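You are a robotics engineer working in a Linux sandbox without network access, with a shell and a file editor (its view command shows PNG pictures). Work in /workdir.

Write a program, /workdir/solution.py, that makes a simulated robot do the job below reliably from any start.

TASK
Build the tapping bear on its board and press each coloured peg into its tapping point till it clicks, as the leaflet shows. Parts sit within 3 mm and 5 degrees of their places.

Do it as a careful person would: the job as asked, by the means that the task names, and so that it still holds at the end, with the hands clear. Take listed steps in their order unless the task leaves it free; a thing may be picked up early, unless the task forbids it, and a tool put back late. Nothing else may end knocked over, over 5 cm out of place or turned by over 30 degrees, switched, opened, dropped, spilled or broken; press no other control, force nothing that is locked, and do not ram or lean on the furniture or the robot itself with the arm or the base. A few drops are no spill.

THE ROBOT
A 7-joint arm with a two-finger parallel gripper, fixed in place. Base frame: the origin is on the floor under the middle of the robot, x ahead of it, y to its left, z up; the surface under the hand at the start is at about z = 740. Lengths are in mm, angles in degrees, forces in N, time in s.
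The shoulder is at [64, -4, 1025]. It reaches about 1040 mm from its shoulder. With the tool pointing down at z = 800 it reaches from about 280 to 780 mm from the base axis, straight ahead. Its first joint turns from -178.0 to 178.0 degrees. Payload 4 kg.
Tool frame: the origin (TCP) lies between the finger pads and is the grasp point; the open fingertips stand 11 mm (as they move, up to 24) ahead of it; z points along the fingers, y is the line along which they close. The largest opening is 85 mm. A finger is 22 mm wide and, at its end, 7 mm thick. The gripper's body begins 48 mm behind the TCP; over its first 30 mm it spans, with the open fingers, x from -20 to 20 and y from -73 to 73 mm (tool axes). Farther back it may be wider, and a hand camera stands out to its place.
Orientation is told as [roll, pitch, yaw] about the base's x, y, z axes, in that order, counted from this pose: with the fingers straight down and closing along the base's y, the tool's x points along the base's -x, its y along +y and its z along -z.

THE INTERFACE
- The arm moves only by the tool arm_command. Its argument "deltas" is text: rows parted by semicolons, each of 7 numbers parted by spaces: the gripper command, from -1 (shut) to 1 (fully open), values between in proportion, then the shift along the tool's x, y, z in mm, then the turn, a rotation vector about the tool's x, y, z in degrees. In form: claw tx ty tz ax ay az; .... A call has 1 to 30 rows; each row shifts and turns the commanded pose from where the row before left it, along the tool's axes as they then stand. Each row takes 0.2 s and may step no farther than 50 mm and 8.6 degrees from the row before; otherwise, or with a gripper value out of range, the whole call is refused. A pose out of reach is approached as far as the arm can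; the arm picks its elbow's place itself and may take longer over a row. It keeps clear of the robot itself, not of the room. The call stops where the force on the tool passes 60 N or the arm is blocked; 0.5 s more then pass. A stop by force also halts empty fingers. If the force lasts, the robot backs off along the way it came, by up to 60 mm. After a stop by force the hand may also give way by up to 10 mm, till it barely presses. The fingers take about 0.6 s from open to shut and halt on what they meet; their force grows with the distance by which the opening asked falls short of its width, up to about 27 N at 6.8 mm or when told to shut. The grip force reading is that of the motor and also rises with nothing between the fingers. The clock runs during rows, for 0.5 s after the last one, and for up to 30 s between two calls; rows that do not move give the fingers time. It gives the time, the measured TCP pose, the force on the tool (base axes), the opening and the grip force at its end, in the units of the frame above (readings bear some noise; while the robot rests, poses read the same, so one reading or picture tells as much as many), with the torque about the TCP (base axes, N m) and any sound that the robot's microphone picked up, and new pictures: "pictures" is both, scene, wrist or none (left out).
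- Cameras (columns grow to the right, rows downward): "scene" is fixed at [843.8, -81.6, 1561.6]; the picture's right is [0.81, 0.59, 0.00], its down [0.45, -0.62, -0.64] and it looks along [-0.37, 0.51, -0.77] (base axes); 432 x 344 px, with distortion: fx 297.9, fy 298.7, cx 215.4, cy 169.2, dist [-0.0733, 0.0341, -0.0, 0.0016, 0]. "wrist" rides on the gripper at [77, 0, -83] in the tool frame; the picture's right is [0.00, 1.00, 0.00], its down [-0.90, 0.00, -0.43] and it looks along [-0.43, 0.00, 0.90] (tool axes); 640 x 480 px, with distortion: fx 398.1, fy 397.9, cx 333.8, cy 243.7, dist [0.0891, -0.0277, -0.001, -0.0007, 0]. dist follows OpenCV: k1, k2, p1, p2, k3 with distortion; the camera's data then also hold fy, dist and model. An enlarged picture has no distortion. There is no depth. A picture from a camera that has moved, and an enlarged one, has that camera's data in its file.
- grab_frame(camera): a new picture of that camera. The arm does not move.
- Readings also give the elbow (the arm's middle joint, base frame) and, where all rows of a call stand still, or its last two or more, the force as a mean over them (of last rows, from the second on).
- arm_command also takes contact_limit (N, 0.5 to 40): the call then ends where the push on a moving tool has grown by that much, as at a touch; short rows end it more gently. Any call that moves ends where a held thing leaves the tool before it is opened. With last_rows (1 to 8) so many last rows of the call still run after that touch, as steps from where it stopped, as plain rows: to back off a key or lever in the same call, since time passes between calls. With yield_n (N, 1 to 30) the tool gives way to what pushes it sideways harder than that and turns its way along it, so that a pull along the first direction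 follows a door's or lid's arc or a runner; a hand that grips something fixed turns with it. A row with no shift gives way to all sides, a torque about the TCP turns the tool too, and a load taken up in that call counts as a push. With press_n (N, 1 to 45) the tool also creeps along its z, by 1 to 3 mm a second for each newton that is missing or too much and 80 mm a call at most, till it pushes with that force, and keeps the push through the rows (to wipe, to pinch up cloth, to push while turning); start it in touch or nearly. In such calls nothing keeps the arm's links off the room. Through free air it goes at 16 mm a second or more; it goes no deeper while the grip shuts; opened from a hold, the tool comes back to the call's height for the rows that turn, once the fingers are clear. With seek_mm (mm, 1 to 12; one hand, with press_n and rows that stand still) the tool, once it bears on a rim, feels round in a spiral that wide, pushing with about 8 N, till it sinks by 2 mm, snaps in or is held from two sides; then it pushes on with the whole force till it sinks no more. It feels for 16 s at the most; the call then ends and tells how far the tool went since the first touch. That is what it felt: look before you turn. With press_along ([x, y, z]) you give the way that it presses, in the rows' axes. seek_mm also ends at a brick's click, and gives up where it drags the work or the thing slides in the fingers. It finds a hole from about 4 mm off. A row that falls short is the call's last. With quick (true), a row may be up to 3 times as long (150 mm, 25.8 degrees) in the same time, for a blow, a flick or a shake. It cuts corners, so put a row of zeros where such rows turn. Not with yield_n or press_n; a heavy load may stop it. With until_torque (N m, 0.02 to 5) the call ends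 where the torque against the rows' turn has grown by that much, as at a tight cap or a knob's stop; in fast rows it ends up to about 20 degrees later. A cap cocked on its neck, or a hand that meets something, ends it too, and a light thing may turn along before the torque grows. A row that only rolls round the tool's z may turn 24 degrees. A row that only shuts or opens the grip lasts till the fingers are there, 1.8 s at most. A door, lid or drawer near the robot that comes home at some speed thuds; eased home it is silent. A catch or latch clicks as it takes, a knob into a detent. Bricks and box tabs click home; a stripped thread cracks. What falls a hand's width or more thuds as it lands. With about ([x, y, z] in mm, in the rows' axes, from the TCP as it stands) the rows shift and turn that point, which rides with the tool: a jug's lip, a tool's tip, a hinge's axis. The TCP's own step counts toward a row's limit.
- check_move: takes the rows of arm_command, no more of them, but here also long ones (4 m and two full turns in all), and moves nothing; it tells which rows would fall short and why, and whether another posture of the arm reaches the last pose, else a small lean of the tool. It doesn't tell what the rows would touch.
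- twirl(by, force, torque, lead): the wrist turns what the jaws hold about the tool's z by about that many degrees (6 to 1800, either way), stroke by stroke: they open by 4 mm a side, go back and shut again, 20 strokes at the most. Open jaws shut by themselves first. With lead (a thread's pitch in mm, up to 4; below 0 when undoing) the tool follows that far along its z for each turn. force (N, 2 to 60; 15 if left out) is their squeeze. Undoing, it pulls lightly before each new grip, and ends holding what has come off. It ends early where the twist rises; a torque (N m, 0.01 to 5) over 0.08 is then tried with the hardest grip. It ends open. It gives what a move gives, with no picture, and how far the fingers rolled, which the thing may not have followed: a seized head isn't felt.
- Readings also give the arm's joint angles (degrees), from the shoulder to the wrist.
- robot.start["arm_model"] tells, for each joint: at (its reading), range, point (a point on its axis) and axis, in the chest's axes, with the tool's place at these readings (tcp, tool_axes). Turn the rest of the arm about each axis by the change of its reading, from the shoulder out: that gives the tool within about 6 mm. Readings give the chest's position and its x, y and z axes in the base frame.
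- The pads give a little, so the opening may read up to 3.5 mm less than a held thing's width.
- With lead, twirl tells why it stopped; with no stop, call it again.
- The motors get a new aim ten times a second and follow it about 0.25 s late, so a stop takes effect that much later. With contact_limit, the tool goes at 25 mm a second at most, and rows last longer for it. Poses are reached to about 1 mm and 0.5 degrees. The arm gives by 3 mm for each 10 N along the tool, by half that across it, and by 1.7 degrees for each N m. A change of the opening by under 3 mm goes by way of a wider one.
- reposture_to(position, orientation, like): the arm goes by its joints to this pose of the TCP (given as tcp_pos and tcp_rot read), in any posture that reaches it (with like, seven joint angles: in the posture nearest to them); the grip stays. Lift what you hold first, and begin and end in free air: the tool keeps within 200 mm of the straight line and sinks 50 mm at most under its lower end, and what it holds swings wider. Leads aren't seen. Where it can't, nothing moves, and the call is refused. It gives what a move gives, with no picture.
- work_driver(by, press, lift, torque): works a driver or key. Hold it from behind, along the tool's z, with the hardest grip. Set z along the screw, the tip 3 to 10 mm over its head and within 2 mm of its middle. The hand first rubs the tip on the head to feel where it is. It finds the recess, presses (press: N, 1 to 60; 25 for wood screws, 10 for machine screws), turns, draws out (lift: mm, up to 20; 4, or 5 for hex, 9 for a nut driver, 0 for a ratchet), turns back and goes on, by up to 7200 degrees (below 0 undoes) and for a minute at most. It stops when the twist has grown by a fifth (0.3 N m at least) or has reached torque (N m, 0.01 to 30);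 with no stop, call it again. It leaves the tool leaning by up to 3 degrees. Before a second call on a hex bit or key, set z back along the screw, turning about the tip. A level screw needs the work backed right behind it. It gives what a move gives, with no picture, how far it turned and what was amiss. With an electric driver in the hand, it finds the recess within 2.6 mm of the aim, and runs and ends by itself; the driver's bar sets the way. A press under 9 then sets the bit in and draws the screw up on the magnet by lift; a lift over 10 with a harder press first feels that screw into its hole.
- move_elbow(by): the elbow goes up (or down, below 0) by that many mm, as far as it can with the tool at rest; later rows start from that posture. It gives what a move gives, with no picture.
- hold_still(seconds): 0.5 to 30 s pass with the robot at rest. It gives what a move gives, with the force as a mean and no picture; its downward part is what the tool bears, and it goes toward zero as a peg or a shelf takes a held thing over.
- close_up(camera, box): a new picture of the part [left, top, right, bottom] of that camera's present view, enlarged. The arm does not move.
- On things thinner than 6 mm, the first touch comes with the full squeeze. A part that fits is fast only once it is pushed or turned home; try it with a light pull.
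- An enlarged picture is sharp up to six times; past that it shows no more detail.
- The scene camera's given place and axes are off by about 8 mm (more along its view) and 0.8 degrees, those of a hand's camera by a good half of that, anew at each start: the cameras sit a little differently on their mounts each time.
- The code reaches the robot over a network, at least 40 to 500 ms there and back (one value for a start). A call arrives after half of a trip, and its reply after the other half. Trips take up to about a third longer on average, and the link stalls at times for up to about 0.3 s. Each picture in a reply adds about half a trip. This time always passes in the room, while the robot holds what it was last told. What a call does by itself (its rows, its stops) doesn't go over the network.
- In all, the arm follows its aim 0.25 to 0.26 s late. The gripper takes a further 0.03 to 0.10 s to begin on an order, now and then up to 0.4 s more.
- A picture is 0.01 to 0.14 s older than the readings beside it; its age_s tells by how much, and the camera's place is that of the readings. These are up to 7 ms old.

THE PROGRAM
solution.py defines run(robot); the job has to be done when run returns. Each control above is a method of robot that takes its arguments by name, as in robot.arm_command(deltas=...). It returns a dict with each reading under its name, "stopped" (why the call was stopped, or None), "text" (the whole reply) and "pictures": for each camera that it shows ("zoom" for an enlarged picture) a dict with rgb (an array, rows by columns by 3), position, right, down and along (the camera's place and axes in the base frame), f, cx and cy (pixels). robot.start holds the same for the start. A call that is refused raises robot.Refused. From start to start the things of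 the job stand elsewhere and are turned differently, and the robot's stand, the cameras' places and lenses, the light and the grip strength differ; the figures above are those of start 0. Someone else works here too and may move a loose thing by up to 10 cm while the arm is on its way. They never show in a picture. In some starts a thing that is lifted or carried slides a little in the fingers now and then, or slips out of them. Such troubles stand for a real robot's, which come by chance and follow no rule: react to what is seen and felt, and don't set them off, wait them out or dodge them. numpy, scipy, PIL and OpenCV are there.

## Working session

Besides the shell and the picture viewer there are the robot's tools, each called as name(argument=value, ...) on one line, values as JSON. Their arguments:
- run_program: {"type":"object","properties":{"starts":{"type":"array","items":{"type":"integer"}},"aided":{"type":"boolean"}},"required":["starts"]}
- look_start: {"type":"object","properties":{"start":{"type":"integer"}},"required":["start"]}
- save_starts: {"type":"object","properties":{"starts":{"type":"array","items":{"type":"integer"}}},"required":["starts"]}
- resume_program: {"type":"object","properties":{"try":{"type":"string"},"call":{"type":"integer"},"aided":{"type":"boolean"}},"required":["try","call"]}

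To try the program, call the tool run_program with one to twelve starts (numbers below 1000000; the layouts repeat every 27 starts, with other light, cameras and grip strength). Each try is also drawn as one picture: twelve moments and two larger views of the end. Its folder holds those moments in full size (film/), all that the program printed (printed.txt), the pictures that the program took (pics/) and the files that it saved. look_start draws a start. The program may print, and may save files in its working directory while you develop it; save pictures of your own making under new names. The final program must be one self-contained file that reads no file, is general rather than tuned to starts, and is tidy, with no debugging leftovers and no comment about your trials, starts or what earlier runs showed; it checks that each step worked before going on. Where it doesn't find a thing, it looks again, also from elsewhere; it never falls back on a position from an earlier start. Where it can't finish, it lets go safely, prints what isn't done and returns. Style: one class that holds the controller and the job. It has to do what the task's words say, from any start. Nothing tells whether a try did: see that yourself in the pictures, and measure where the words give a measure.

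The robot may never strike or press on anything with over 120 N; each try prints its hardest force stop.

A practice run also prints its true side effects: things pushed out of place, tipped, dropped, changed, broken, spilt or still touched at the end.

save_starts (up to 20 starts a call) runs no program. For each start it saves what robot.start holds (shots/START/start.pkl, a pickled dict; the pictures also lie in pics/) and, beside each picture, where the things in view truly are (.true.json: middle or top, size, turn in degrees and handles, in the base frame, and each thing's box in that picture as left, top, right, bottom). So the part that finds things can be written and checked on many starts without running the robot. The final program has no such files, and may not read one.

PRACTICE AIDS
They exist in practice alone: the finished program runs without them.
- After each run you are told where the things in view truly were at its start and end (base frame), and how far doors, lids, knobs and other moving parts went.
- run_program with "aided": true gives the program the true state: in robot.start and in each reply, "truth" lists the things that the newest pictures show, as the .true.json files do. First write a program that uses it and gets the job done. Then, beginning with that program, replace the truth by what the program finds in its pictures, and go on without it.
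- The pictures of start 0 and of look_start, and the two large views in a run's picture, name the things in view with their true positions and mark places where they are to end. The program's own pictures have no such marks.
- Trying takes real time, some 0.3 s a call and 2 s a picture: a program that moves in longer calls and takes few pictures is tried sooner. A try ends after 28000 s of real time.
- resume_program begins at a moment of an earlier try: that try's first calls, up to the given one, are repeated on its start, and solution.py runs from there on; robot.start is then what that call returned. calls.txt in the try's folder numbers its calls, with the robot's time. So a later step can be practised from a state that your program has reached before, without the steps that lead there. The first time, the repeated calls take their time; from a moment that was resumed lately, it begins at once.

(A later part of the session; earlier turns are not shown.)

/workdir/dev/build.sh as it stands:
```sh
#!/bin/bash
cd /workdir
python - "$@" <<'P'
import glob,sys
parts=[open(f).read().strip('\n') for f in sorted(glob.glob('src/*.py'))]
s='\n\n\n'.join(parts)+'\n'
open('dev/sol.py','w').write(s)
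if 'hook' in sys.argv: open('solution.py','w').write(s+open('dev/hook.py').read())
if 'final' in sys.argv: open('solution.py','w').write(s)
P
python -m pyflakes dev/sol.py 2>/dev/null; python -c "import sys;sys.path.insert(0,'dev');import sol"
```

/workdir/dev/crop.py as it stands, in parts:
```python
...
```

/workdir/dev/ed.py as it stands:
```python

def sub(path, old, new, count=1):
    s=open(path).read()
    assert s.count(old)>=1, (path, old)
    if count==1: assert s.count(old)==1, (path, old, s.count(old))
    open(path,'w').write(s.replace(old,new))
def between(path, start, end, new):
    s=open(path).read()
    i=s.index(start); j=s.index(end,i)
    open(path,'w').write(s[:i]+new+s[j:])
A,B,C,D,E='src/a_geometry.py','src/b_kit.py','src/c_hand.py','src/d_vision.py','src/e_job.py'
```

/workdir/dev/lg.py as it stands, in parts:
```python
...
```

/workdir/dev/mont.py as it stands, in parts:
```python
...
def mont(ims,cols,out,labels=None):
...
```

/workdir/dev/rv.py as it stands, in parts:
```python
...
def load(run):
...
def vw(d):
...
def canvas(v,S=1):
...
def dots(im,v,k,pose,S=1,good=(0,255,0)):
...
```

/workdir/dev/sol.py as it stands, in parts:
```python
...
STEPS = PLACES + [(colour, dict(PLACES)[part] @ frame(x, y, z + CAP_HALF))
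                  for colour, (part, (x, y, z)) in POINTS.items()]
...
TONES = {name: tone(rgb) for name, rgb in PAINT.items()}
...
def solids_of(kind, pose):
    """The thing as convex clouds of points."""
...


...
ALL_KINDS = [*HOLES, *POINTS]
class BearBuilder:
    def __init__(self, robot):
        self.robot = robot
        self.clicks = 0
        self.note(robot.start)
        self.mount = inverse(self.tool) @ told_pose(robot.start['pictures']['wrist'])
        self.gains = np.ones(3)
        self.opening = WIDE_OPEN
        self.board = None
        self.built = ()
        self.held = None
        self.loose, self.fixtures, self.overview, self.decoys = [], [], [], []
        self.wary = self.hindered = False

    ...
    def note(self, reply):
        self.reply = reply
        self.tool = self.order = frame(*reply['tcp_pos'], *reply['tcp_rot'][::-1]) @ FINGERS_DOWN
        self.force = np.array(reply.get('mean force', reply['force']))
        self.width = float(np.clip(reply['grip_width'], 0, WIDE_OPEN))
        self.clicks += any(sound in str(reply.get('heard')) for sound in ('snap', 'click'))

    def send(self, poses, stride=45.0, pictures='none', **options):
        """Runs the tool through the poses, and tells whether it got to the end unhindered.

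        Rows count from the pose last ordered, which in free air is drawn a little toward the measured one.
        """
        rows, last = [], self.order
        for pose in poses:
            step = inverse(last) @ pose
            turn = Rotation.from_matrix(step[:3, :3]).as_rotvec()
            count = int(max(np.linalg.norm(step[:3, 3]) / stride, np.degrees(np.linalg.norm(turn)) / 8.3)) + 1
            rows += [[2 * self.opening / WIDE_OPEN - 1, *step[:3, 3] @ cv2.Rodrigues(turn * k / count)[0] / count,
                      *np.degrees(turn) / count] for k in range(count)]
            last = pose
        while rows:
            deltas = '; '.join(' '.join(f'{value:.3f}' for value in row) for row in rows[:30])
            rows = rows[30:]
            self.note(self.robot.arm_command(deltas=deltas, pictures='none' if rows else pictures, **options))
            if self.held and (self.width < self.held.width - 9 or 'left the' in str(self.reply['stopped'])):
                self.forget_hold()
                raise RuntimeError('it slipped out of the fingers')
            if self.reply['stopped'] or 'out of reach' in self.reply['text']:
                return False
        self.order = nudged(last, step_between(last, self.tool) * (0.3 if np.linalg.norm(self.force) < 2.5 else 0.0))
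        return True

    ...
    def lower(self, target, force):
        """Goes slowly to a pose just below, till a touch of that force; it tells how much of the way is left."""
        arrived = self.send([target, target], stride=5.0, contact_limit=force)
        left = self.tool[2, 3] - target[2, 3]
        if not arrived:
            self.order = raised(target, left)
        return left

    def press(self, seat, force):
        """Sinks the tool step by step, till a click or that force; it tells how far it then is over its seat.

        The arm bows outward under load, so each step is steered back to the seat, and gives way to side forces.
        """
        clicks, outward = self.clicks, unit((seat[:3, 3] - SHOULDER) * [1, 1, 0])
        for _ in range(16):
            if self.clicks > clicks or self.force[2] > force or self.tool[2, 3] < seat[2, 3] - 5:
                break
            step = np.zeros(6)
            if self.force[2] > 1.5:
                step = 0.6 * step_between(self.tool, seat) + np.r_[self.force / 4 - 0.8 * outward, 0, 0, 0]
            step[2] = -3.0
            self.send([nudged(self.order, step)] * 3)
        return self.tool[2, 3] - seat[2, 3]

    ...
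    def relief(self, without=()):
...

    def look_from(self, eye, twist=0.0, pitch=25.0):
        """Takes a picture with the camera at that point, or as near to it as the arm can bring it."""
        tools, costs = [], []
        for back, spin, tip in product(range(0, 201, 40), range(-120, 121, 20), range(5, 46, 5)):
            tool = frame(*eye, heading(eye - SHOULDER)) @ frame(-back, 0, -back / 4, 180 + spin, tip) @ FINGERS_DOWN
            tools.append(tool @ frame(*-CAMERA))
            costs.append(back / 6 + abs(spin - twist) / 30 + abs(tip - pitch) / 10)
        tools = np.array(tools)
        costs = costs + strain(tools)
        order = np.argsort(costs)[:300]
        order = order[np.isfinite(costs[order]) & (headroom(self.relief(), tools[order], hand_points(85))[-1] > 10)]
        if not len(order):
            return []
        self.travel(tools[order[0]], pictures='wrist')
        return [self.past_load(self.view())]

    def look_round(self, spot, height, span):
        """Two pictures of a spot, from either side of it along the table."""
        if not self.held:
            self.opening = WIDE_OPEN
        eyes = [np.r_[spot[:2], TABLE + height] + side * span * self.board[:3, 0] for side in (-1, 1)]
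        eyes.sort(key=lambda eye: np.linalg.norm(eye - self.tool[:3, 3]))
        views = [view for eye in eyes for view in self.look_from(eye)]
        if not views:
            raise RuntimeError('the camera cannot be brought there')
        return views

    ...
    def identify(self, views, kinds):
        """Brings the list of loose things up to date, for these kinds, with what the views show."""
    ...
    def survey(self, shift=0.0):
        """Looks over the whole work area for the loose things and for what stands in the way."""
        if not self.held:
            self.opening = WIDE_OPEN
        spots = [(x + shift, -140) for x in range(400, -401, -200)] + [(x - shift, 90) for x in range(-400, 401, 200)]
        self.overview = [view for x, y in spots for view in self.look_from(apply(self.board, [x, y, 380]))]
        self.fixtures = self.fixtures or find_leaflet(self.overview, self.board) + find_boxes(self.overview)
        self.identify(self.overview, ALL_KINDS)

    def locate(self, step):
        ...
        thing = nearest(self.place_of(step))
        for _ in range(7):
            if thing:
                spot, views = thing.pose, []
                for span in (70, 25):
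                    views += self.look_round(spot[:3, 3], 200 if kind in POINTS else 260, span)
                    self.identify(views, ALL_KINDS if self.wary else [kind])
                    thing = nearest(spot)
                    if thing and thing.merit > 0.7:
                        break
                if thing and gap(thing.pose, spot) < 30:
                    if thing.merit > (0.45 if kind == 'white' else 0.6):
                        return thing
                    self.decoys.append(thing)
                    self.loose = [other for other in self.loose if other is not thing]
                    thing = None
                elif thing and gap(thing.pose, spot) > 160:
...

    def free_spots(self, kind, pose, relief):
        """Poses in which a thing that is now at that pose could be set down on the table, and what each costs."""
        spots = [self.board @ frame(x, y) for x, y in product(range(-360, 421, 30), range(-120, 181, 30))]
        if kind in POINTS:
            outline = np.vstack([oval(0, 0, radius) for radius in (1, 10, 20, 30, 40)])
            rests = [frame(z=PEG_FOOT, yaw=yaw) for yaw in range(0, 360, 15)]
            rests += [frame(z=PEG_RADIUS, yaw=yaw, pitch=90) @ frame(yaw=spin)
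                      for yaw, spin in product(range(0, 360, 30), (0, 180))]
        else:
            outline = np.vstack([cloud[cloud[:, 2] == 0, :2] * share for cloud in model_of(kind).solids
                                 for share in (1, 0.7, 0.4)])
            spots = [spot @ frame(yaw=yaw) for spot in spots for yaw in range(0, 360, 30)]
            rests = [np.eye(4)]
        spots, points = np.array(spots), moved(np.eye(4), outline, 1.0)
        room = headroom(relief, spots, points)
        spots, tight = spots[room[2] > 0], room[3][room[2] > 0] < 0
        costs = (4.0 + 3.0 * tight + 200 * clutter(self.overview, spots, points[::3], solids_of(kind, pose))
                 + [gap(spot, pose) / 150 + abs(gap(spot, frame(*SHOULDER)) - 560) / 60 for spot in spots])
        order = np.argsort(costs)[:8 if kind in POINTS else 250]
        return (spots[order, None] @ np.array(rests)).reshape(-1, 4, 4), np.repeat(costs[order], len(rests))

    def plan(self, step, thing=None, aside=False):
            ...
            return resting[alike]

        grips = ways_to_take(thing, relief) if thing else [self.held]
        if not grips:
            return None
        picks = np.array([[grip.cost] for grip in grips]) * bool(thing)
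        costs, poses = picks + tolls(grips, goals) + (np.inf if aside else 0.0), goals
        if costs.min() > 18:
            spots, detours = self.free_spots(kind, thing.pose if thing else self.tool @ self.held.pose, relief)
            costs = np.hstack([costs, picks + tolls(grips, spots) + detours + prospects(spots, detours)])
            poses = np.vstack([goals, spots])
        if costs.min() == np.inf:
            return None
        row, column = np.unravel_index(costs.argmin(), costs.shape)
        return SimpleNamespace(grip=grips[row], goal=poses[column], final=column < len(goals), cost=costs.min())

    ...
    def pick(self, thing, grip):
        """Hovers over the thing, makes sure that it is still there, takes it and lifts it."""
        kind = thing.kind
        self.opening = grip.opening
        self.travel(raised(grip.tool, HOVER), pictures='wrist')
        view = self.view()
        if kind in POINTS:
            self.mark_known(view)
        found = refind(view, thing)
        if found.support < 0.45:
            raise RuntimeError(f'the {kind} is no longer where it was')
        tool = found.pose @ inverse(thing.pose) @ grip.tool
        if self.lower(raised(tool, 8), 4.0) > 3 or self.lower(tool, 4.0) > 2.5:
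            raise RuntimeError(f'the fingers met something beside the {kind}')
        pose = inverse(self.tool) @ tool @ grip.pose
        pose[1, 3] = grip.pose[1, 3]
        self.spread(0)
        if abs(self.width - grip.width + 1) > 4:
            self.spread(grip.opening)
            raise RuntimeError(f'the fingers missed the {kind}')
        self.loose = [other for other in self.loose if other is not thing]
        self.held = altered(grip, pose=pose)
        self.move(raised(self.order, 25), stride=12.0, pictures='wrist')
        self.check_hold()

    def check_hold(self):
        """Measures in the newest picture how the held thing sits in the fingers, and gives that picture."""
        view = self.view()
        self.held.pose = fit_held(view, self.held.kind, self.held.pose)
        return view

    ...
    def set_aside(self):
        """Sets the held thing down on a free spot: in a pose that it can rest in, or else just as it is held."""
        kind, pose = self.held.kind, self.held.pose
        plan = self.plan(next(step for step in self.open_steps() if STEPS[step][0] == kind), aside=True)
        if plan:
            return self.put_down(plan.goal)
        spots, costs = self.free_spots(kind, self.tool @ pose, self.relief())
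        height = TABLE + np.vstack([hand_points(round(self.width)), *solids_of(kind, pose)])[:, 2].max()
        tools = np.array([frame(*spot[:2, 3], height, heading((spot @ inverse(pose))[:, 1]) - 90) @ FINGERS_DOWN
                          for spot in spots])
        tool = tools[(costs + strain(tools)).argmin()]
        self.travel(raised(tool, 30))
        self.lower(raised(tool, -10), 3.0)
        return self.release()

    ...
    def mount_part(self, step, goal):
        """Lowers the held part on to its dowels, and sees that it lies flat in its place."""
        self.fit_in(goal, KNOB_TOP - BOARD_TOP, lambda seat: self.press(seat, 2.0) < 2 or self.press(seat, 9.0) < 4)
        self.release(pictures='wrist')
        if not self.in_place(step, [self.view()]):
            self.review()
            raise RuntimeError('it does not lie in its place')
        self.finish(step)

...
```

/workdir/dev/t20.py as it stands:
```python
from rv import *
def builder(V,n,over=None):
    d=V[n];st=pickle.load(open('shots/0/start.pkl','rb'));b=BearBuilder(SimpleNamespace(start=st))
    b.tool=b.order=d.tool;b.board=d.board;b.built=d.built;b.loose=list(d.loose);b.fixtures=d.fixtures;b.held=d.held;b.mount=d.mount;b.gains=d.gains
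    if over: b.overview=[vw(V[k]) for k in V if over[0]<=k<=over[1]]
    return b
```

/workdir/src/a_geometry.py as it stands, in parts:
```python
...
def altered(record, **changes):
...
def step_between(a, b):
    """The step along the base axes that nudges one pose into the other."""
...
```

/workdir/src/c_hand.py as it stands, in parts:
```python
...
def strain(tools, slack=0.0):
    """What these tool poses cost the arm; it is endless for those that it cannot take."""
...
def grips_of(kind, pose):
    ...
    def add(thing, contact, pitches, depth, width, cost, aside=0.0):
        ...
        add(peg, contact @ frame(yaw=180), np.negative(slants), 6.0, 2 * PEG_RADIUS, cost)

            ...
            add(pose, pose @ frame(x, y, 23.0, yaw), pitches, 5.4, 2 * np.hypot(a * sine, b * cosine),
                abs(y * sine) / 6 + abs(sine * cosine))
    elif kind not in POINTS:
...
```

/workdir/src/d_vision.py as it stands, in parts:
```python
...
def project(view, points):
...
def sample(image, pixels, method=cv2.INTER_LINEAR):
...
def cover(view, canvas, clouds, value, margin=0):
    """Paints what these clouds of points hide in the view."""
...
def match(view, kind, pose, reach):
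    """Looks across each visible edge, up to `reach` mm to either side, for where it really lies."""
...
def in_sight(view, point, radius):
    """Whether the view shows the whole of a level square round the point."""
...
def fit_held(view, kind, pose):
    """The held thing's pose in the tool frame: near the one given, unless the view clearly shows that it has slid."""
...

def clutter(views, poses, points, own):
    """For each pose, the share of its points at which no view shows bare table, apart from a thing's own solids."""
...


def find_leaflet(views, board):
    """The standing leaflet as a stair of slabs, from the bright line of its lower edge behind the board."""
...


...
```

run_program(starts=[68,74,28,29,32])

```text
start 68: the program ran to its end; ended at 851 s after 351 calls; force stops 0; side effects: none; picture: runs/015_start68/film.png
truly, at the start (base frame, mm): bear board middle [495.0, 398.0, 754.0], turned -42.0 degrees; bear body middle [719.0, 301.0, 754.0], turned -36.0 degrees; bear head middle [367.0, 641.0, 754.0], turned -61.0 degrees; bear arm middle [654.0, 206.0, 748.0], turned -40.0 degrees; bear arm middle [287.0, 531.0, 748.0], turned 135.0 degrees; bear leg middle [259.0, 443.0, 748.0], turned -136.0 degrees; bear leg middle [203.0, 501.0, 748.0], turned -143.0 degrees; red peg middle [552.0, 74.0, 755.0], turned -126.0 degrees; orange peg middle [616.0, 185.0, 747.0], turned -45.0 degrees; yellow peg middle [589.0, 20.0, 755.0], turned -5.0 degrees; green peg middle [741.0, 108.0, 755.0], turned -55.0 degrees; blue peg middle [748.0, 190.0, 755.0], turned 2.0 degrees; purple peg middle [573.0, 225.0, 755.0], turned 122.0 degrees; pink peg middle [445.0, 179.0, 755.0], turned -135.0 degrees; white peg middle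 [718.0, 67.0, 755.0], turned -80.0 degrees; peg block middle [569.0, 138.0, 748.0], turned -45.0 degrees
truly, at the end (base frame, mm): bear board middle [495.0, 398.0, 754.0], turned -43.0 degrees; bear body middle [457.0, 356.0, 768.0], turned -43.0 degrees; bear head middle [545.0, 453.0, 768.0], turned -42.0 degrees; bear arm middle [543.0, 314.0, 762.0], turned -68.0 degrees; bear arm middle [407.0, 438.0, 762.0], turned 162.0 degrees; bear leg middle [477.0, 259.0, 762.0], turned -77.0 degrees; bear leg middle [358.0, 367.0, 762.0], turned 172.0 degrees; red peg middle [574.0, 484.0, 775.0], turned -123.0 degrees; orange peg middle [568.0, 452.0, 775.0], turned 71.0 degrees; yellow peg middle [584.0, 414.0, 775.0], turned -142.0 degrees; green peg middle [501.0, 466.0, 775.0], turned 52.0 degrees; blue peg middle [527.0, 432.0, 787.0], turned 20.0 degrees; purple peg middle [507.0, 411.0, 775.0], turned 140.0 degrees; pink peg middle [471.0, 402.0, 775.0], turned -118.0 degrees; white peg middle [491.0, 331.0, 775.0], turned -108.0 degrees; peg block middle [569.0, 138.0, 748.0], turned -45.0 degrees
arm: it slipped out of the fingers
yellow: the fingers missed the yellow
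The bear is built and all its pegs are home.

start 74: the program ran to its end; ended at 682 s after 333 calls; force stops 0; side effects: none; picture: runs/015_start74/film.png
truly, at the start (base frame, mm): bear board middle [494.0, 476.0, 754.0], turned -46.0 degrees; bear body middle [744.0, 359.0, 754.0], turned -120.0 degrees; bear head middle [359.0, 713.0, 754.0], turned -56.0 degrees; bear arm middle [631.0, 278.0, 748.0], turned -41.0 degrees; bear arm middle [267.0, 619.0, 748.0], turned 137.0 degrees; bear leg middle [232.0, 530.0, 748.0], turned -139.0 degrees; bear leg middle [173.0, 602.0, 748.0], turned -122.0 degrees; red peg middle [675.0, 211.0, 755.0], turned -69.0 degrees; orange peg middle [453.0, 254.0, 755.0], turned -56.0 degrees; yellow peg middle [509.0, 187.0, 755.0], turned -127.0 degrees; green peg middle [722.0, 147.0, 755.0], turned -95.0 degrees; blue peg middle [601.0, 347.0, 755.0], turned -135.0 degrees; purple peg middle [722.0, 215.0, 755.0], turned -146.0 degrees; pink peg middle [759.0, 230.0, 755.0], turned -89.0 degrees; white peg middle [537.0, 302.0, 747.0], turned -140.0 degrees; peg block middle [579.0, 208.0, 748.0], turned -48.0 degrees
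truly, at the end (base frame, mm): bear board middle [494.0, 476.0, 754.0], turned -46.0 degrees; bear body middle [454.0, 436.0, 768.0], turned -46.0 degrees; bear head middle [548.0, 528.0, 768.0], turned -45.0 degrees; bear arm middle [537.0, 390.0, 762.0], turned -70.0 degrees; bear arm middle [408.0, 521.0, 762.0], turned 159.0 degrees; bear leg middle [468.0, 339.0, 762.0], turned -80.0 degrees; bear leg middle [356.0, 453.0, 762.0], turned 169.0 degrees; red peg middle [578.0, 558.0, 775.0], turned -38.0 degrees; orange peg middle [570.0, 526.0, 775.0], turned -102.0 degrees; yellow peg middle [584.0, 488.0, 775.0], turned -52.0 degrees; green peg middle [503.0, 543.0, 775.0], turned 10.0 degrees; blue peg middle [528.0, 509.0, 787.0], turned -121.0 degrees; purple peg middle [507.0, 488.0, 775.0], turned -117.0 degrees; pink peg middle [471.0, 481.0, 775.0], turned -59.0 degrees; white peg middle [487.0, 409.0, 775.0], turned 177.0 degrees; peg block middle [579.0, 208.0, 748.0], turned -48.0 degrees
head: it slipped out of the fingers
The bear is built and all its pegs are home.

start 28: the program ran to its end; ended at 690 s after 285 calls; force stops 0; side effects: none; picture: runs/015_start28/film.png
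truly, at the start (base frame, mm): bear board middle [447.0, 421.0, 754.0], turned -44.0 degrees; bear body middle [670.0, 316.0, 754.0], turned -41.0 degrees; bear head middle [348.0, 695.0, 754.0], turned -41.0 degrees; bear arm middle [565.0, 259.0, 748.0], turned -42.0 degrees; bear arm middle [263.0, 539.0, 748.0], turned -41.0 degrees; bear leg middle [214.0, 483.0, 748.0], turned 158.0 degrees; bear leg middle [156.0, 583.0, 748.0], turned 177.0 degrees; red peg middle [673.0, 94.0, 755.0], turned 91.0 degrees; orange peg middle [716.0, 171.0, 755.0], turned 105.0 degrees; yellow peg middle [572.0, 69.0, 755.0], turned 155.0 degrees; green peg middle [723.0, 247.0, 755.0], turned -7.0 degrees; blue peg middle [603.0, 88.0, 755.0], turned -42.0 degrees; purple peg middle [508.0, 111.0, 755.0], turned -164.0 degrees; pink peg middle [623.0, 209.0, 755.0], turned 118.0 degrees; white peg middle [646.0, 175.0, 755.0], turned 29.0 degrees; peg block middle [534.0, 173.0, 748.0], turned -45.0 degrees
truly, at the end (base frame, mm): bear board middle [447.0, 421.0, 754.0], turned -44.0 degrees; bear body middle [408.0, 380.0, 768.0], turned -44.0 degrees; bear head middle [499.0, 475.0, 768.0], turned -44.0 degrees; bear arm middle [493.0, 336.0, 762.0], turned -69.0 degrees; bear arm middle [360.0, 464.0, 762.0], turned 161.0 degrees; bear leg middle [424.0, 284.0, 762.0], turned -78.0 degrees; bear leg middle [309.0, 394.0, 762.0], turned 170.0 degrees; red peg middle [528.0, 505.0, 775.0], turned 122.0 degrees; orange peg middle [521.0, 473.0, 775.0], turned 135.0 degrees; yellow peg middle [536.0, 435.0, 775.0], turned 110.0 degrees; green peg middle [454.0, 489.0, 775.0], turned 100.0 degrees; blue peg middle [480.0, 455.0, 787.0], turned -12.0 degrees; purple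 peg middle [459.0, 434.0, 775.0], turned -133.0 degrees; pink peg middle [424.0, 426.0, 775.0], turned 179.0 degrees; white peg middle [441.0, 355.0, 775.0], turned 0.0 degrees; peg block middle [534.0, 173.0, 748.0], turned -45.0 degrees
leg: the leg is no longer where it was
The bear is built and all its pegs are home.

start 29: the program ran to its end; ended at 686 s after 283 calls; force stops 0; side effects: none; picture: runs/015_start29/film.png
truly, at the start (base frame, mm): bear board middle [516.0, 431.0, 754.0], turned -45.0 degrees; bear body middle [797.0, 281.0, 754.0], turned -64.0 degrees; bear head middle [419.0, 691.0, 754.0], turned -59.0 degrees; bear arm middle [687.0, 213.0, 748.0], turned -58.0 degrees; bear arm middle [321.0, 608.0, 748.0], turned 147.0 degrees; bear leg middle [289.0, 463.0, 748.0], turned 50.0 degrees; bear leg middle [201.0, 598.0, 748.0], turned 56.0 degrees; red peg middle [662.0, 306.0, 755.0], turned 173.0 degrees; orange peg middle [725.0, 81.0, 755.0], turned 145.0 degrees; yellow peg middle [732.0, 153.0, 755.0], turned 119.0 degrees; green peg middle [498.0, 173.0, 755.0], turned -120.0 degrees; blue peg middle [547.0, 167.0, 755.0], turned 0.0 degrees; purple peg middle [571.0, 103.0, 755.0], turned 118.0 degrees; pink peg middle [527.0, 215.0, 755.0], turned 49.0 degrees; white peg middle [441.0, 233.0, 755.0], turned -14.0 degrees
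truly, at the end (base frame, mm): bear board middle [516.0, 431.0, 754.0], turned -45.0 degrees; bear body middle [476.0, 391.0, 768.0], turned -45.0 degrees; bear head middle [568.0, 484.0, 768.0], turned -45.0 degrees; bear arm middle [560.0, 345.0, 762.0], turned -70.0 degrees; bear arm middle [430.0, 475.0, 762.0], turned 160.0 degrees; bear leg middle [490.0, 293.0, 762.0], turned -80.0 degrees; bear leg middle [378.0, 406.0, 762.0], turned 170.0 degrees; red peg middle [599.0, 514.0, 775.0], turned -173.0 degrees; orange peg middle [591.0, 482.0, 775.0], turned -169.0 degrees; yellow peg middle [605.0, 444.0, 775.0], turned 164.0 degrees; green peg middle [524.0, 500.0, 775.0], turned 165.0 degrees; blue peg middle [549.0, 465.0, 787.0], turned 31.0 degrees; purple peg middle [528.0, 444.0, 775.0], turned 147.0 degrees; pink peg middle [493.0, 436.0, 775.0], turned 65.0 degrees; white peg middle [509.0, 365.0, 775.0], turned -59.0 degrees; peg block middle [605.0, 173.0, 748.0], turned -45.0 degrees
The bear is built and all its pegs are home.

start 32: the program ran to its end; ended at 623 s after 290 calls; force stops 0; side effects: none; picture: runs/015_start32/film.png
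truly, at the start (base frame, mm): bear board middle [481.0, 325.0, 754.0], turned -45.0 degrees; bear body middle [691.0, 210.0, 754.0], turned 121.0 degrees; bear head middle [361.0, 568.0, 754.0], turned -43.0 degrees; bear arm middle [722.0, 13.0, 748.0], turned 50.0 degrees; bear arm middle [314.0, 444.0, 748.0], turned 132.0 degrees; bear leg middle [247.0, 384.0, 748.0], turned -135.0 degrees; bear leg middle [169.0, 442.0, 748.0], turned -12.0 degrees; red peg middle [669.0, 83.0, 755.0], turned 170.0 degrees; orange peg middle [818.0, 173.0, 755.0], turned 19.0 degrees; yellow peg middle [669.0, -38.0, 755.0], turned -153.0 degrees; green peg middle [343.0, 196.0, 755.0], turned 29.0 degrees; blue peg middle [460.0, 84.0, 755.0], turned 59.0 degrees; purple peg middle [564.0, 167.0, 755.0], turned -31.0 degrees; pink peg middle [804.0, 330.0, 755.0], turned 169.0 degrees; white peg middle [626.0, 119.0, 755.0], turned -149.0 degrees
truly, at the end (base frame, mm): bear board middle [481.0, 325.0, 754.0], turned -45.0 degrees; bear body middle [441.0, 285.0, 768.0], turned -45.0 degrees; bear head middle [533.0, 378.0, 768.0], turned -45.0 degrees; bear arm middle [394.0, 369.0, 762.0], turned 160.0 degrees; bear arm middle [525.0, 239.0, 762.0], turned -70.0 degrees; bear leg middle [455.0, 188.0, 762.0], turned -80.0 degrees; bear leg middle [343.0, 300.0, 762.0], turned 169.0 degrees; red peg middle [563.0, 408.0, 775.0], turned -175.0 degrees; orange peg middle [555.0, 376.0, 775.0], turned 80.0 degrees; yellow peg middle [570.0, 337.0, 776.0], turned -93.0 degrees; green peg middle [489.0, 393.0, 775.0], turned -62.0 degrees; blue peg middle [514.0, 358.0, 787.0], turned 74.0 degrees; purple peg middle [493.0, 337.0, 775.0], turned -1.0 degrees; pink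 peg middle [457.0, 330.0, 775.0], turned 94.0 degrees; white peg middle [474.0, 259.0, 776.0], turned 180.0 degrees; peg block middle [569.0, 67.0, 748.0], turned -45.0 degrees
body: it slipped out of the fingers
The bear is built and all its pegs are home.
```

```bash
cd /workdir && python dev/lg.py 015_start68 'missed' 9 0 0 150; python dev/lg.py 015_start68 'missed' 0 9 0 150 | grep locate; echo; for r in 68 74 32; do python dev/lg.py 015_start$r 'slipped' 7 0 0 150 | grep -v '^>'; python dev/lg.py 015_start$r 'slipped' 0 22 0 130 | grep -E '< locate' | head -1; echo; done
```

```text
< locate {yellow [590.9 18.7 760.0 y0.0 l0.0] share=1.00 support=1.00 merit=0.72}
< plan {grip={yellow tool=[590.9 18.7 781.3 y-0.0 l180.0] [0.0 0.0 21.3 y180.0 l180.0] width=14.80 lean=0.00 cost=0.01 opening=23.80} goal=[584.1 414.
> pick {yellow [590.9 18.7 760.0 y0.0 l0.0] share=1.00 support=1.00 merit=0.72} {yellow tool=[590.9 18.7 781.3 y-0.0 l180.0] [0.0 0.0 21.3 y180.0 l180
# 203 arm 4  [591.4 18.4 826.3] [0.3 0.0 180.0] F [0.08 0.15 0.13] w 23.6
= refind {yellow [592.1 20.0 760.0 y0.0 l0.0] share=1.00 support=0.92}
# 204 arm 9 {c4.0} [591.9 20.3 788.8] [0.1 -0.2 179.9] F [0.1 0.6 -0.3] w 23.6
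# 205 arm 3 {c4.0} [592.0 20.6 781.7] [0.1 -0.2 180.0] F [-0.5 0.9 -0.3] w 23.6
# 206 arm 2  [593.3 20.9 784.9] [0.0 0.0 180.0] F [-0.24 0.24 4.43] w 8.0
# 207 arm 2  [593.3 20.8 784.9] [0.1 -0.2 180.0] F [-0.03 -0.13 0.18] w 23.7
! pick RuntimeError('the fingers missed the yellow')
> locate 8

# 58 arm 11  [669.6 193.2 811.2] [0.0 0.0 139.8] F [-0.13 -0.01 0.08] w 44.7
= refind {arm [653.4 206.4 740.0 y-40.2 l0.0] share=1.00 support=0.99}
# 59 arm 9 {c4.0} [669.2 193.2 773.9] [0.0 0.0 139.9] F [-0.5 0.4 0.7] w 44.7
# 60 arm 3 {c4.0} [668.9 193.8 765.7] [0.1 0.0 139.9] F [0.6 -0.1 -0.1] w 44.7
# 61 arm 2  [669.0 193.8 765.8] [0.0 0.0 139.9] F [-0.05 -0.09 0.03] w 36.2
# 62 arm 5  [668.3 193.9 790.4] [0.0 0.0 139.9] F [-0.48 0.13 -0.07] w 0.0 ['stopped in row 5: the held thing left the tool; the commanded pose is now
! pick RuntimeError('it slipped out of the fingers')
< locate {arm [653.6 205.6 740.0 y-42.1 l0.0] share=1.00 support=0.99 merit=0.99}

# 41 arm 8  [338.9 696.5 827.3] [-0.2 16.0 -70.9] F [0.06 0.08 -0.06] w 51.0
= refind {head [359.1 713.5 740.0 y-55.8 l0.0] share=0.76 support=0.96}
# 42 arm 9 {c4.0} [339.0 696.1 789.4] [-0.2 15.9 -70.9] F [0.1 0.5 0.5] w 51.0
# 43 arm 3 {c4.0} [338.8 696.3 781.5] [-0.2 15.9 -70.9] F [0.6 -0.9 -0.3] w 51.0
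# 44 arm 2  [338.1 697.0 781.5] [0.3 16.0 -70.8] F [0.14 0.0 0.02] w 42.1
# 45 arm 5  [338.6 696.6 806.6] [0.2 16.0 -70.8] F [0.22 -0.06 0.1] w 0.1 ['stopped in row 5: the held thing left the tool; the commanded pose is now 
! pick RuntimeError('it slipped out of the fingers')
< locate {head [356.1 710.4 740.0 y-57.7 l0.0] share=0.98 support=0.93 merit=0.93}

# 27 arm 5  [697.5 213.4 801.4] [0.1 -0.2 -59.4] F [-0.31 0.21 -1.03] w 60.1
held [-0.02 -7.17 36.17] [-179.43    0.44    0.23]
< plan {grip={body tool=[697.6 213.3 776.5 y120.6 l180.0] [-0.0 -7.2 36.2 y0.6 l179.5] width=59.80 lean=0.00 cost=0.68 opening=68.80} goal=[440.9 285.
# 28 arm 28  [664.0 222.8 820.0] [0.0 0.1 -80.4] F [0.0 1.0 0.2] w 0.1 ['stopped in row 7: the held thing left the tool; the commanded pose is now the
! carry RuntimeError('it slipped out of the fingers')
< locate {body [693.5 210.4 740.0 y120.7 l0.0] share=1.00 support=0.84 merit=0.84}
```

```bash
cd /workdir && cat > dev/sm.py <<'E'
# summary of tries: aims per fit_in, troubles, peak forces, time
import re,sys,glob
for d in sorted(g for a in sys.argv[1:] for g in glob.glob(f'runs/{a}*')):
    L=open(d+'/log.txt').read().split('\n');aims=[];F=0;Fx=0;left=[];sup=1
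    for l in L:
        if '> fit_in' in l: aims.append(0)
        if re.match(r'\s*> aim ',l) and aims: aims[-1]+=1
        m=re.search(r" F \[(\S+), (\S+), (\S+)\]",l)
        if m: F=max(F,float(m[3]));Fx=max(Fx,(float(m[1])**2+float(m[2])**2)**.5)
        m=re.match(r'\s*aimed \(([\d.]+)',l)
        if m: sup=min(sup,float(m[1]))
    n=lambda p:sum(p in l for l in L)
    print(d[5:],'aims',''.join(map(str,aims)),'Fz',F,'Fxy %.1f'%Fx,'minsup',sup,'snaps',n('heard: snap'),'surveys',n('> survey'),'reviews',n('> review'),'puts',n('> put_down'),'home',n('> press_home'),'thud',n('thud'),L[-2][-14:])
E
python dev/sm.py 014 015
```

```text
014_start31 aims 111111111111111 Fz 10.82 Fxy 5.2 minsup 0.71 snaps 8 surveys 1 reviews 1 puts 1 home 0 thud 0  131.877247062
014_start39 aims 12111111111111 Fz 12.61 Fxy 5.2 minsup 0.71 snaps 8 surveys 1 reviews 1 puts 1 home 0 thud 0  108.004573171
014_start41 aims 11111111 Fz 7.11 Fxy 3.3 minsup 0.82 snaps 2 surveys 3 reviews 0 puts 2 home 0 thud 0  282.664184736
014_start47 aims 1111111111111 Fz 13.72 Fxy 3.7 minsup 0.7 snaps 7 surveys 1 reviews 0 puts 0 home 0 thud 0  171.784143229
015_start28 aims 11111111111111 Fz 8.87 Fxy 3.1 minsup 0.63 snaps 8 surveys 1 reviews 1 puts 0 home 0 thud 0  136.549573081
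015_start29 aims 11111111111111 Fz 11.59 Fxy 5.0 minsup 0.59 snaps 8 surveys 1 reviews 1 puts 0 home 0 thud 0  120.027694273
015_start32 aims 111111111111111 Fz 11.36 Fxy 3.4 minsup 0.63 snaps 8 surveys 1 reviews 1 puts 0 home 0 thud 0  133.123388373
015_start68 aims 11111111111111 Fz 8.03 Fxy 4.4 minsup 0.67 snaps 8 surveys 1 reviews 1 puts 4 home 0 thud 0 u 167.97394009
015_start74 aims 13111111111111 Fz 10.79 Fxy 5.5 minsup 0.73 snaps 8 surveys 1 reviews 1 puts 2 home 0 thud 0  115.120299934
```

```bash
cd /workdir && python dev/lg.py 015_start74 '> mount_part 1' 0 60 0 118 | grep -E "^#|held|aimed|< aim|< press" | head -40; python dev/crop.py 015_start68 589 20 755 30 201 202 203; grep -n -B3 "< locate {kind=yellow" runs/015_start68/log.txt | grep -E "# |locate {" | cut -c1-130 | head -6
```

```text
# 54 arm 18  [530.7 508.7 828.0] [-0.1 16.1 -60.5] F [0.11 -0.25 -1.94] w 42.2
held [-3.76 24.96 44.26] [-14.25 -16.94   0.39]
< aim [530.3 507.9 797.5 y120.1 l163.1]
aimed (0.96 0.14 [-0.21  0.04  0.2 ])
# 55 arm 4 {c4.0} [530.4 508.4 813.2] [0.3 16.9 -59.9] F [0.1 -0.7 -2.0] w 42.2
# 56 arm 3  [530.4 508.3 810.6] [0.3 16.9 -59.9] F [-0.16 -0.16 -1.5] w 42.2
# 57 arm 3  [530.3 508.4 807.3] [0.3 16.9 -59.9] F [-0.12 -0.35 -1.15] w 42.2
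# 58 arm 3  [530.6 507.7 804.5] [0.4 16.9 -59.7] F [-0.24 -1.39 -0.22] w 42.2
# 59 arm 3  [530.7 507.3 802.2] [0.5 16.9 -59.5] F [-0.08 -1.66 1.24] w 42.2
# 60 arm 3  [530.7 507.3 802.2] [0.5 16.9 -59.5] F [-1.27 -4.14 4.86] w 42.2
< press 4.73
# 61 arm 3  [530.5 507.2 802.0] [0.8 16.9 -59.4] F [-0.92 -3.2 8.06] w 42.2
# 62 arm 3  [530.3 507.1 801.8] [1.1 16.9 -59.3] F [0.75 -1.84 10.77] w 42.2
< press 4.33
# 63 arm 3  [530.3 507.0 801.8] [1.1 16.9 -59.2] F [0.63 -1.04 0.39] w 42.2
# 64 arm 5  [530.2 507.0 820.2] [1.0 16.9 -59.3] F [0.0 0.3 -1.7] w 41.6
# 65 arm 7  [530.0 508.6 827.9] [0.5 17.1 -60.0] F [-0.06 0.03 -1.7] w 41.6
held [-3.41 25.36 44.05] [-10.65 -14.48   0.37]
# 66 arm 3  [530.3 507.9 827.8] [0.4 14.5 -56.5] F [-0.21 0.03 -1.6] w 41.6
held [-3.42 25.35 44.03] [-10.64 -14.53   0.38]
< aim [530.6 507.9 797.3 y123.7 l165.5]
aimed (0.92 0.12 [-0.01  0.04 -0.  ])
# 67 arm 4 {c4.0} [531.3 508.4 812.7] [0.4 14.6 -56.5] F [-0.1 0.0 -1.2] w 41.6
# 68 arm 3  [531.0 508.3 810.2] [0.4 14.5 -56.5] F [0.1 -0.05 -1.25] w 41.6
# 69 arm 3  [530.8 508.0 807.0] [0.4 14.6 -56.4] F [-0.42 -0.6 -1.15] w 41.6
# 70 arm 3  [530.6 507.6 804.8] [0.4 14.6 -56.4] F [-0.62 -1.55 -0.61] w 41.6
# 71 arm 3  [530.9 507.1 802.2] [0.5 14.6 -56.2] F [-0.94 -2.03 0.95] w 41.5
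# 72 arm 3  [530.9 507.1 802.2] [0.6 14.6 -56.2] F [-2.47 -4.86 5.89] w 41.5
< press 4.89
# 73 arm 3  [530.7 507.2 801.9] [0.7 14.4 -56.0] F [-1.63 -3.52 8.55] w 41.5
# 74 arm 3  [530.4 507.1 801.5] [0.9 14.5 -55.9] F [-1.3 -2.22 10.79] w 41.7
< press 4.19
# 75 arm 3  [530.7 507.0 801.5] [0.8 14.5 -55.8] F [-1.77 -0.75 0.49] w 41.7
# 76 arm 5  [531.1 507.7 819.7] [0.8 14.5 -55.9] F [-0.2 -0.4 -1.0] w 41.7
# 77 arm 7  [530.5 508.8 827.6] [0.5 14.4 -56.4] F [-0.14 -0.07 -1.72] w 41.7
held [-2.44 25.87 43.06] [ -9.96 -11.77  -0.53]
< aim [530.3 509.0 796.9 y124.4 l168.2]
aimed (0.93 0.11 [-0.05  0.22  0.  ])
# 78 arm 5 {c4.0} [531.7 507.8 813.0] [-0.5 11.6 -55.6] F [-0.9 0.3 -2.4] w 41.7
# 79 arm 3  [531.6 507.6 810.4] [-0.5 11.6 -55.7] F [-0.05 0.28 -1.65] w 41.7
475-    # 201 arm 13  t=486.4 [467.8, 57.5, 851.6] [-0.1, 5.0, -172.0] F [-0.12, -0.32, 0.1] w 85.4 q [10, 26, 3, 114, -3, 35, 3] 
476-    # 202 arm 6  t=488.6 [579.3, -24.9, 846.4] [0.1, 10.0, 177.3] F [0.28, -0.2, -0.28] w 85.4 q [2, 35, 7, 100, -7, 36, 6]   
477:  < locate {kind=yellow pose=[590.9 18.7 760.0 yaw 0.0 lean 0.0] share=1.00 support=1.00 merit=0.72} cpu 3.4
494-    # 210 arm 6  t=506.8 [581.5, -26.1, 844.7] [-0.2, 10.2, 177.1] F [0.18, -0.15, -0.2] w 85.2 q [1, 35, 6, 99, -7, 36, 6]   
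495-    # 211 arm 4  t=515.0 [547.8, 2.4, 844.8] [0.0, 10.1, -179.9] F [-0.03, 0.11, 0.42] w 85.2 q [4, 32, 6, 106, -6, 32, 5]   
496-    # 212 arm 4  t=516.8 [511.6, 31.6, 844.1] [0.0, 10.0, -176.1] F [-0.26, -0.14, 0.27] w 85.2 q [7, 29, 5, 113, -5, 29, 5]  
```

View /workdir/dev/m1.png

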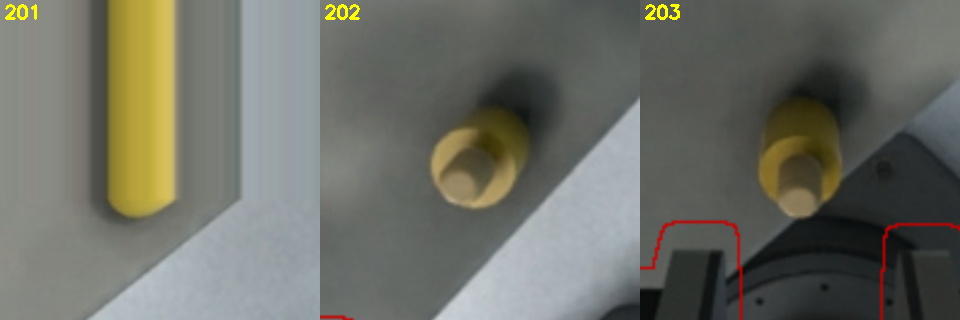

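```bash
cd /workdir && python dev/lg.py 015_start74 '> mount_part 1' 12 72 0 128 | grep -E "^#|held|aimed|< aim|< press|in_place|< locate" | sed -n '1,9p;50,62p'; python - <<'E'
import sys;sys.path.insert(0,'dev')
from rv import *
V=load('015_start74');ims=[];ns=[n for n in V if 52<=n<=90][:6]
for n in ns:
    d=V[n];v=vw(d);im=canvas(v)
    if d.held: dots(im,v,'head',d.tool@fit_held(v,'head',d.held.pose))
    else: dots(im,v,'head',d.board@STEPS[1][1])
    ims.append(cv2.resize(im,None,fx=.75,fy=.75,interpolation=cv2.INTER_AREA))
mont(ims,3,'dev/m1.png',ns)
E
```

```text
# 48 arm 6  [391.9 632.1 892.0] [0.0 25.1 -117.5] F [-0.1 -0.45 0.42] w 85.3
< locate {head [356.1 710.4 740.0 y-57.7 l0.0] share=0.98 support=0.93 merit=0.93}
# 49 arm 9  [335.4 692.8 826.3] [0.2 16.0 -72.7] F [-0.21 0.42 -0.12] w 51.4
# 50 arm 9 {c4.0} [336.1 694.0 790.0] [0.2 16.0 -72.8] F [0.8 -0.4 -0.6] w 51.4
# 51 arm 3 {c4.0} [336.2 694.1 783.0] [0.2 16.0 -72.7] F [1.1 0.3 0.0] w 51.4
# 52 arm 2  [336.2 694.4 783.5] [-0.1 16.2 -72.7] F [-0.1 -0.1 1.43] w 42.2
# 53 arm 5  [335.4 694.1 806.6] [-0.2 16.1 -72.7] F [-0.28 0.36 -1.75] w 42.2
held [-3.22 25.01 44.11] [-14.68 -16.15   0.15]
# 54 arm 18  [530.7 508.7 828.0] [-0.1 16.1 -60.5] F [0.11 -0.25 -1.94] w 42.2
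# 81 arm 3  [530.5 508.0 806.6] [0.0 11.7 -55.4] F [-3.55 0.87 1.85] w 41.7
# 82 arm 3  [531.1 507.7 801.6] [-0.6 11.8 -55.1] F [-1.55 2.48 -0.55] w 41.7
# 83 arm 3  [530.8 508.0 799.8] [-0.5 11.7 -55.3] F [-1.34 2.6 0.2] w 41.7
# 84 arm 3  [530.8 507.9 798.5] [-0.4 11.7 -55.3] F [-1.34 3.1 2.17] w 41.1
< press 1.61
# 85 arm 2  [530.9 508.0 798.4] [-0.5 11.7 -55.3] F [-0.19 0.15 -0.14] w 48.7
# 86 arm 7  [531.0 506.6 840.0] [-0.9 12.0 -55.8] F [-0.08 0.15 0.22] w 48.7
< in_place True
# 87 arm 16  [545.2 304.0 895.7] [0.2 20.0 -148.0] F [0.01 0.0 -0.01] w 85.0
# 88 arm 6  [639.9 211.5 896.4] [0.1 19.7 -159.9] F [0.15 -0.15 -0.06] w 85.0
< locate {arm [631.5 278.2 740.0 y-41.1 l0.0] share=1.00 support=0.99 merit=0.99}
# 89 arm 12  [630.9 278.6 810.6] [0.1 -0.1 139.0] F [0.07 -0.26 -0.2] w 45.4
# 90 arm 9 {c4.0} [631.5 277.4 774.0] [0.1 -0.1 139.0] F [0.7 -0.7 -0.4] w 45.4
```

View /workdir/dev/m1.png

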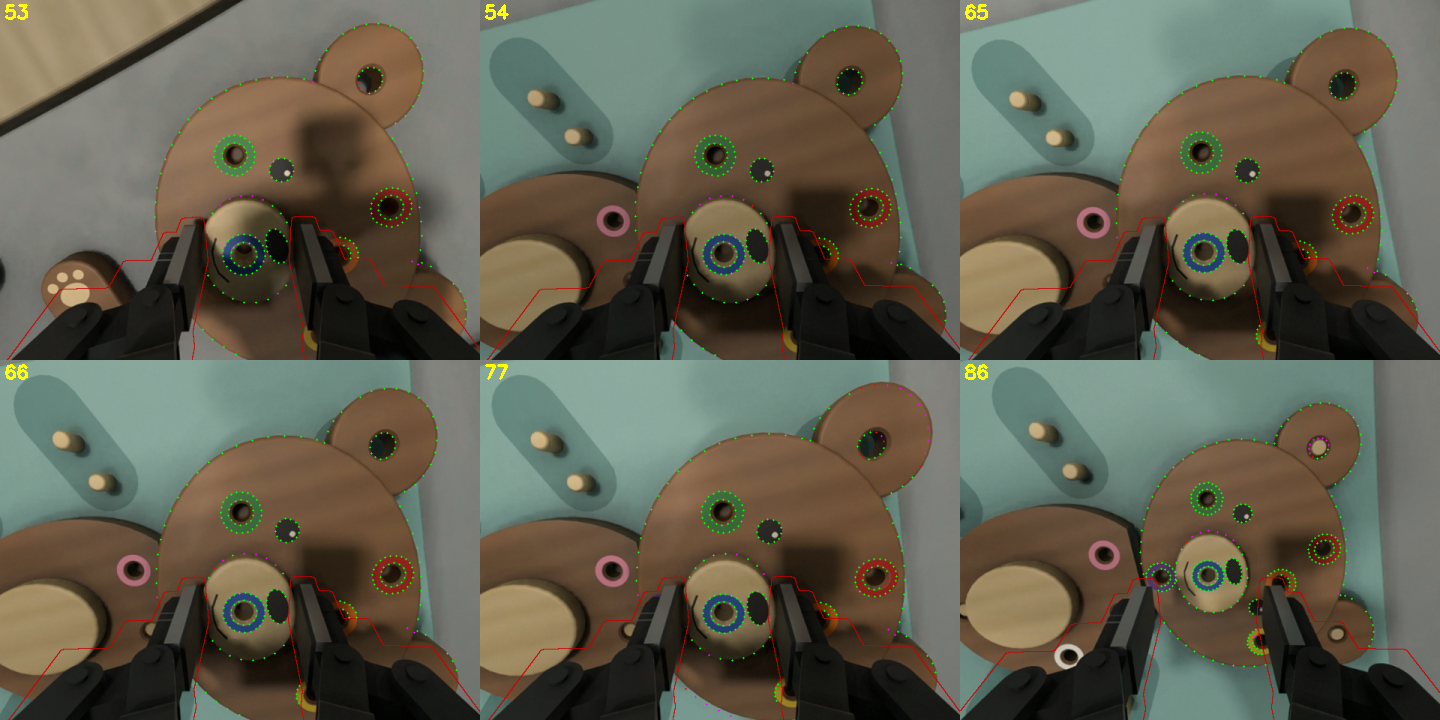

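```bash
cd /workdir && python - <<'E'
exec(open('/workdir/dev/ed.py').read())
sub(E,"        self.clicks = 0\n","        self.clicks = 0\n        self.weight = 0.0\n")
sub(E,"self.force = np.array(reply.get('mean force', reply['force']))","self.force = np.add(reply.get('mean force', reply['force']), [0, 0, self.weight])")
sub(E,"np.linalg.norm(self.force) < 2.5","np.linalg.norm(self.force) < 1.5")
sub(E,"arrived = self.send([target, target], stride=5.0","arrived = self.send([target] * 3, stride=5.0")
between(E,"            step = np.zeros(6)\n","            step[2] = -3.0","""            load = np.clip(self.force[2] / 3, 0, 1)
            step = 0.6 * load * step_between(self.tool, seat) + np.r_[self.force / 4 - 0.8 * load * outward, 0, 0, 0]
""")
sub(E,"        view = self.view()\n        self.held.pose = fit_held","        view = self.view()\n        self.weight = float(np.clip(self.weight - self.force[2], 0, 3))\n        self.held.pose = fit_held")
sub(E,'"""Measures in the newest picture how the held thing sits in the fingers, and gives that picture."""','"""Weighs the held thing, measures in the newest picture how it sits in the fingers, and gives that picture."""')
sub(E,"        self.held = None\n\n    def release","        self.held, self.weight = None, 0.0\n\n    def release")
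sub(E,"self.press(seat, 2.0) < 2 or self.press(seat, 9.0) < 4","self.press(seat, 3.0) < 2 or self.press(seat, 9.0) < 3")
sub(C,"abs(y * sine) / 6 + abs(sine * cosine))","abs(y * sine) / 6 + 4 * abs(sine * cosine))")
# aimed close-ups
sub(E,"def look_from(self, eye, twist=0.0, pitch=25.0):","def look_from(self, eye, twist=0.0, pitch=25.0, spot=None):")
sub(E,'"""Takes a picture with the camera at that point, or as near to it as the arm can bring it."""','"""Takes a picture, of the spot if one is given, with the camera as near to the eye as the arm can bring it."""')
sub(E,"        costs = costs + strain(tools)\n","""        costs = costs + strain(tools)
        if spot is not None:
            right, down, ahead, _ = (np.linalg.inv(tools @ self.mount) @ np.r_[spot, 1.0]).T
            ahead = np.maximum(ahead, 1.0)
            costs += 40 * (np.maximum(np.abs(right / ahead) - 0.42, 0) + np.maximum(np.abs(down / ahead + 0.05) - 0.25, 0))
""")
sub(E,"for view in self.look_from(eye)]\n        if not views","for view in self.look_from(eye, spot=spot)]\n        if not views")
sub(E,"if thing and thing.merit > 0.7:","if thing and thing.merit > 0.7 and sum(in_sight(view, thing.pose[:3, 3], 14) for view in views) > 1:")
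between(D,"def clutter(","def find_leaflet",'''def clutter(views, poses, points, gone):
    """For each pose, the share of its points at which no view shows bare table or solids that have since gone."""
    spots = poses[:, None, :3, 3] + points @ poses[:, :3, :3].transpose(0, 2, 1)
    bare = np.zeros(spots.shape[:2], bool)
    for view in views if len(poses) else []:
        tones = cv2.blur(view.tones, (3, 3)) - [*TONES['grey'][:2], np.median(view.tones[::8, ::8, 2])]
        table = cover(view, (np.abs(tones) < [0.15, 0.15, 0.4]).all(-1).astype(np.uint8), gone, 1, 8)
        bare |= sample(table * view.free, project(view, spots), cv2.INTER_NEAREST) > 0
    return 1 - bare.mean(1)


''')
sub(E,"self.loose, self.fixtures, self.overview, self.decoys = [], [], [], []","self.loose, self.decoys, self.fixtures, self.overview, self.gone = [], [], [], [], []")
sub(E,"        self.identify(self.overview, ALL_KINDS)\n","        self.gone = []\n        self.identify(self.overview, ALL_KINDS)\n")
sub(E,"def free_spots(self, kind, pose, relief):\n        \"\"\"Poses in which a thing that is now at that pose could be set down on the table, and what each costs.\"\"\"\n",
"""def free_spots(self, thing, relief):
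        \"\"\"Poses in which this thing, or else the held one, could be set down on the table, and what each costs.\"\"\"
        kind, pose = (thing.kind, thing.pose) if thing else (self.held.kind, self.tool @ self.held.pose)
        gone = self.gone + (solids_of(kind, pose) if thing else [])
""")
sub(E,"points[::3], solids_of(kind, pose))","points[::3], gone)")
sub(E,"self.free_spots(kind, thing.pose if thing else self.tool @ self.held.pose, relief)","self.free_spots(thing, relief)")
sub(E,"self.free_spots(kind, self.tool @ pose, self.relief())","self.free_spots(None, self.relief())")
sub(E,"        self.held = altered(grip, pose=pose)\n","        self.gone += solids_of(kind, thing.pose)\n        self.held = altered(grip, pose=pose)\n")
E
dev/build.sh hook; python dev/t25.py
```

```text
  pick tilt 0 w 14.8 open 23.8 -> [681.85 114.06 747.4 ] lean 90 hd -106 tilt 0 cost 31.3 False 0.7s
  pick tilt 40 w 14.8 open 23.8 -> [681.85 114.06 760.  ] lean 0 hd 0 tilt 50 cost 18.3 False 0.5s
  pick tilt 8 w 14.8 open 23.8 -> [487.53 409.87 780.  ] lean 0 hd 0 tilt 8 cost 1.1 True 0.3s
  pick tilt 45 w 14.8 open 23.8 -> [231.61 598.96 747.4 ] lean 90 hd 168 tilt 45 cost 43.7 False 0.7s
  pick tilt 40 w 14.8 open 23.8 -> [211.35 576.83 760.  ] lean 0 hd 0 tilt 50 cost 17.7 False 0.6s
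  pick tilt 0 w 14.8 open 23.8 -> [584.25 414.72 780.  ] lean 0 hd 0 tilt 0 cost 0.5 True 0.3s
```

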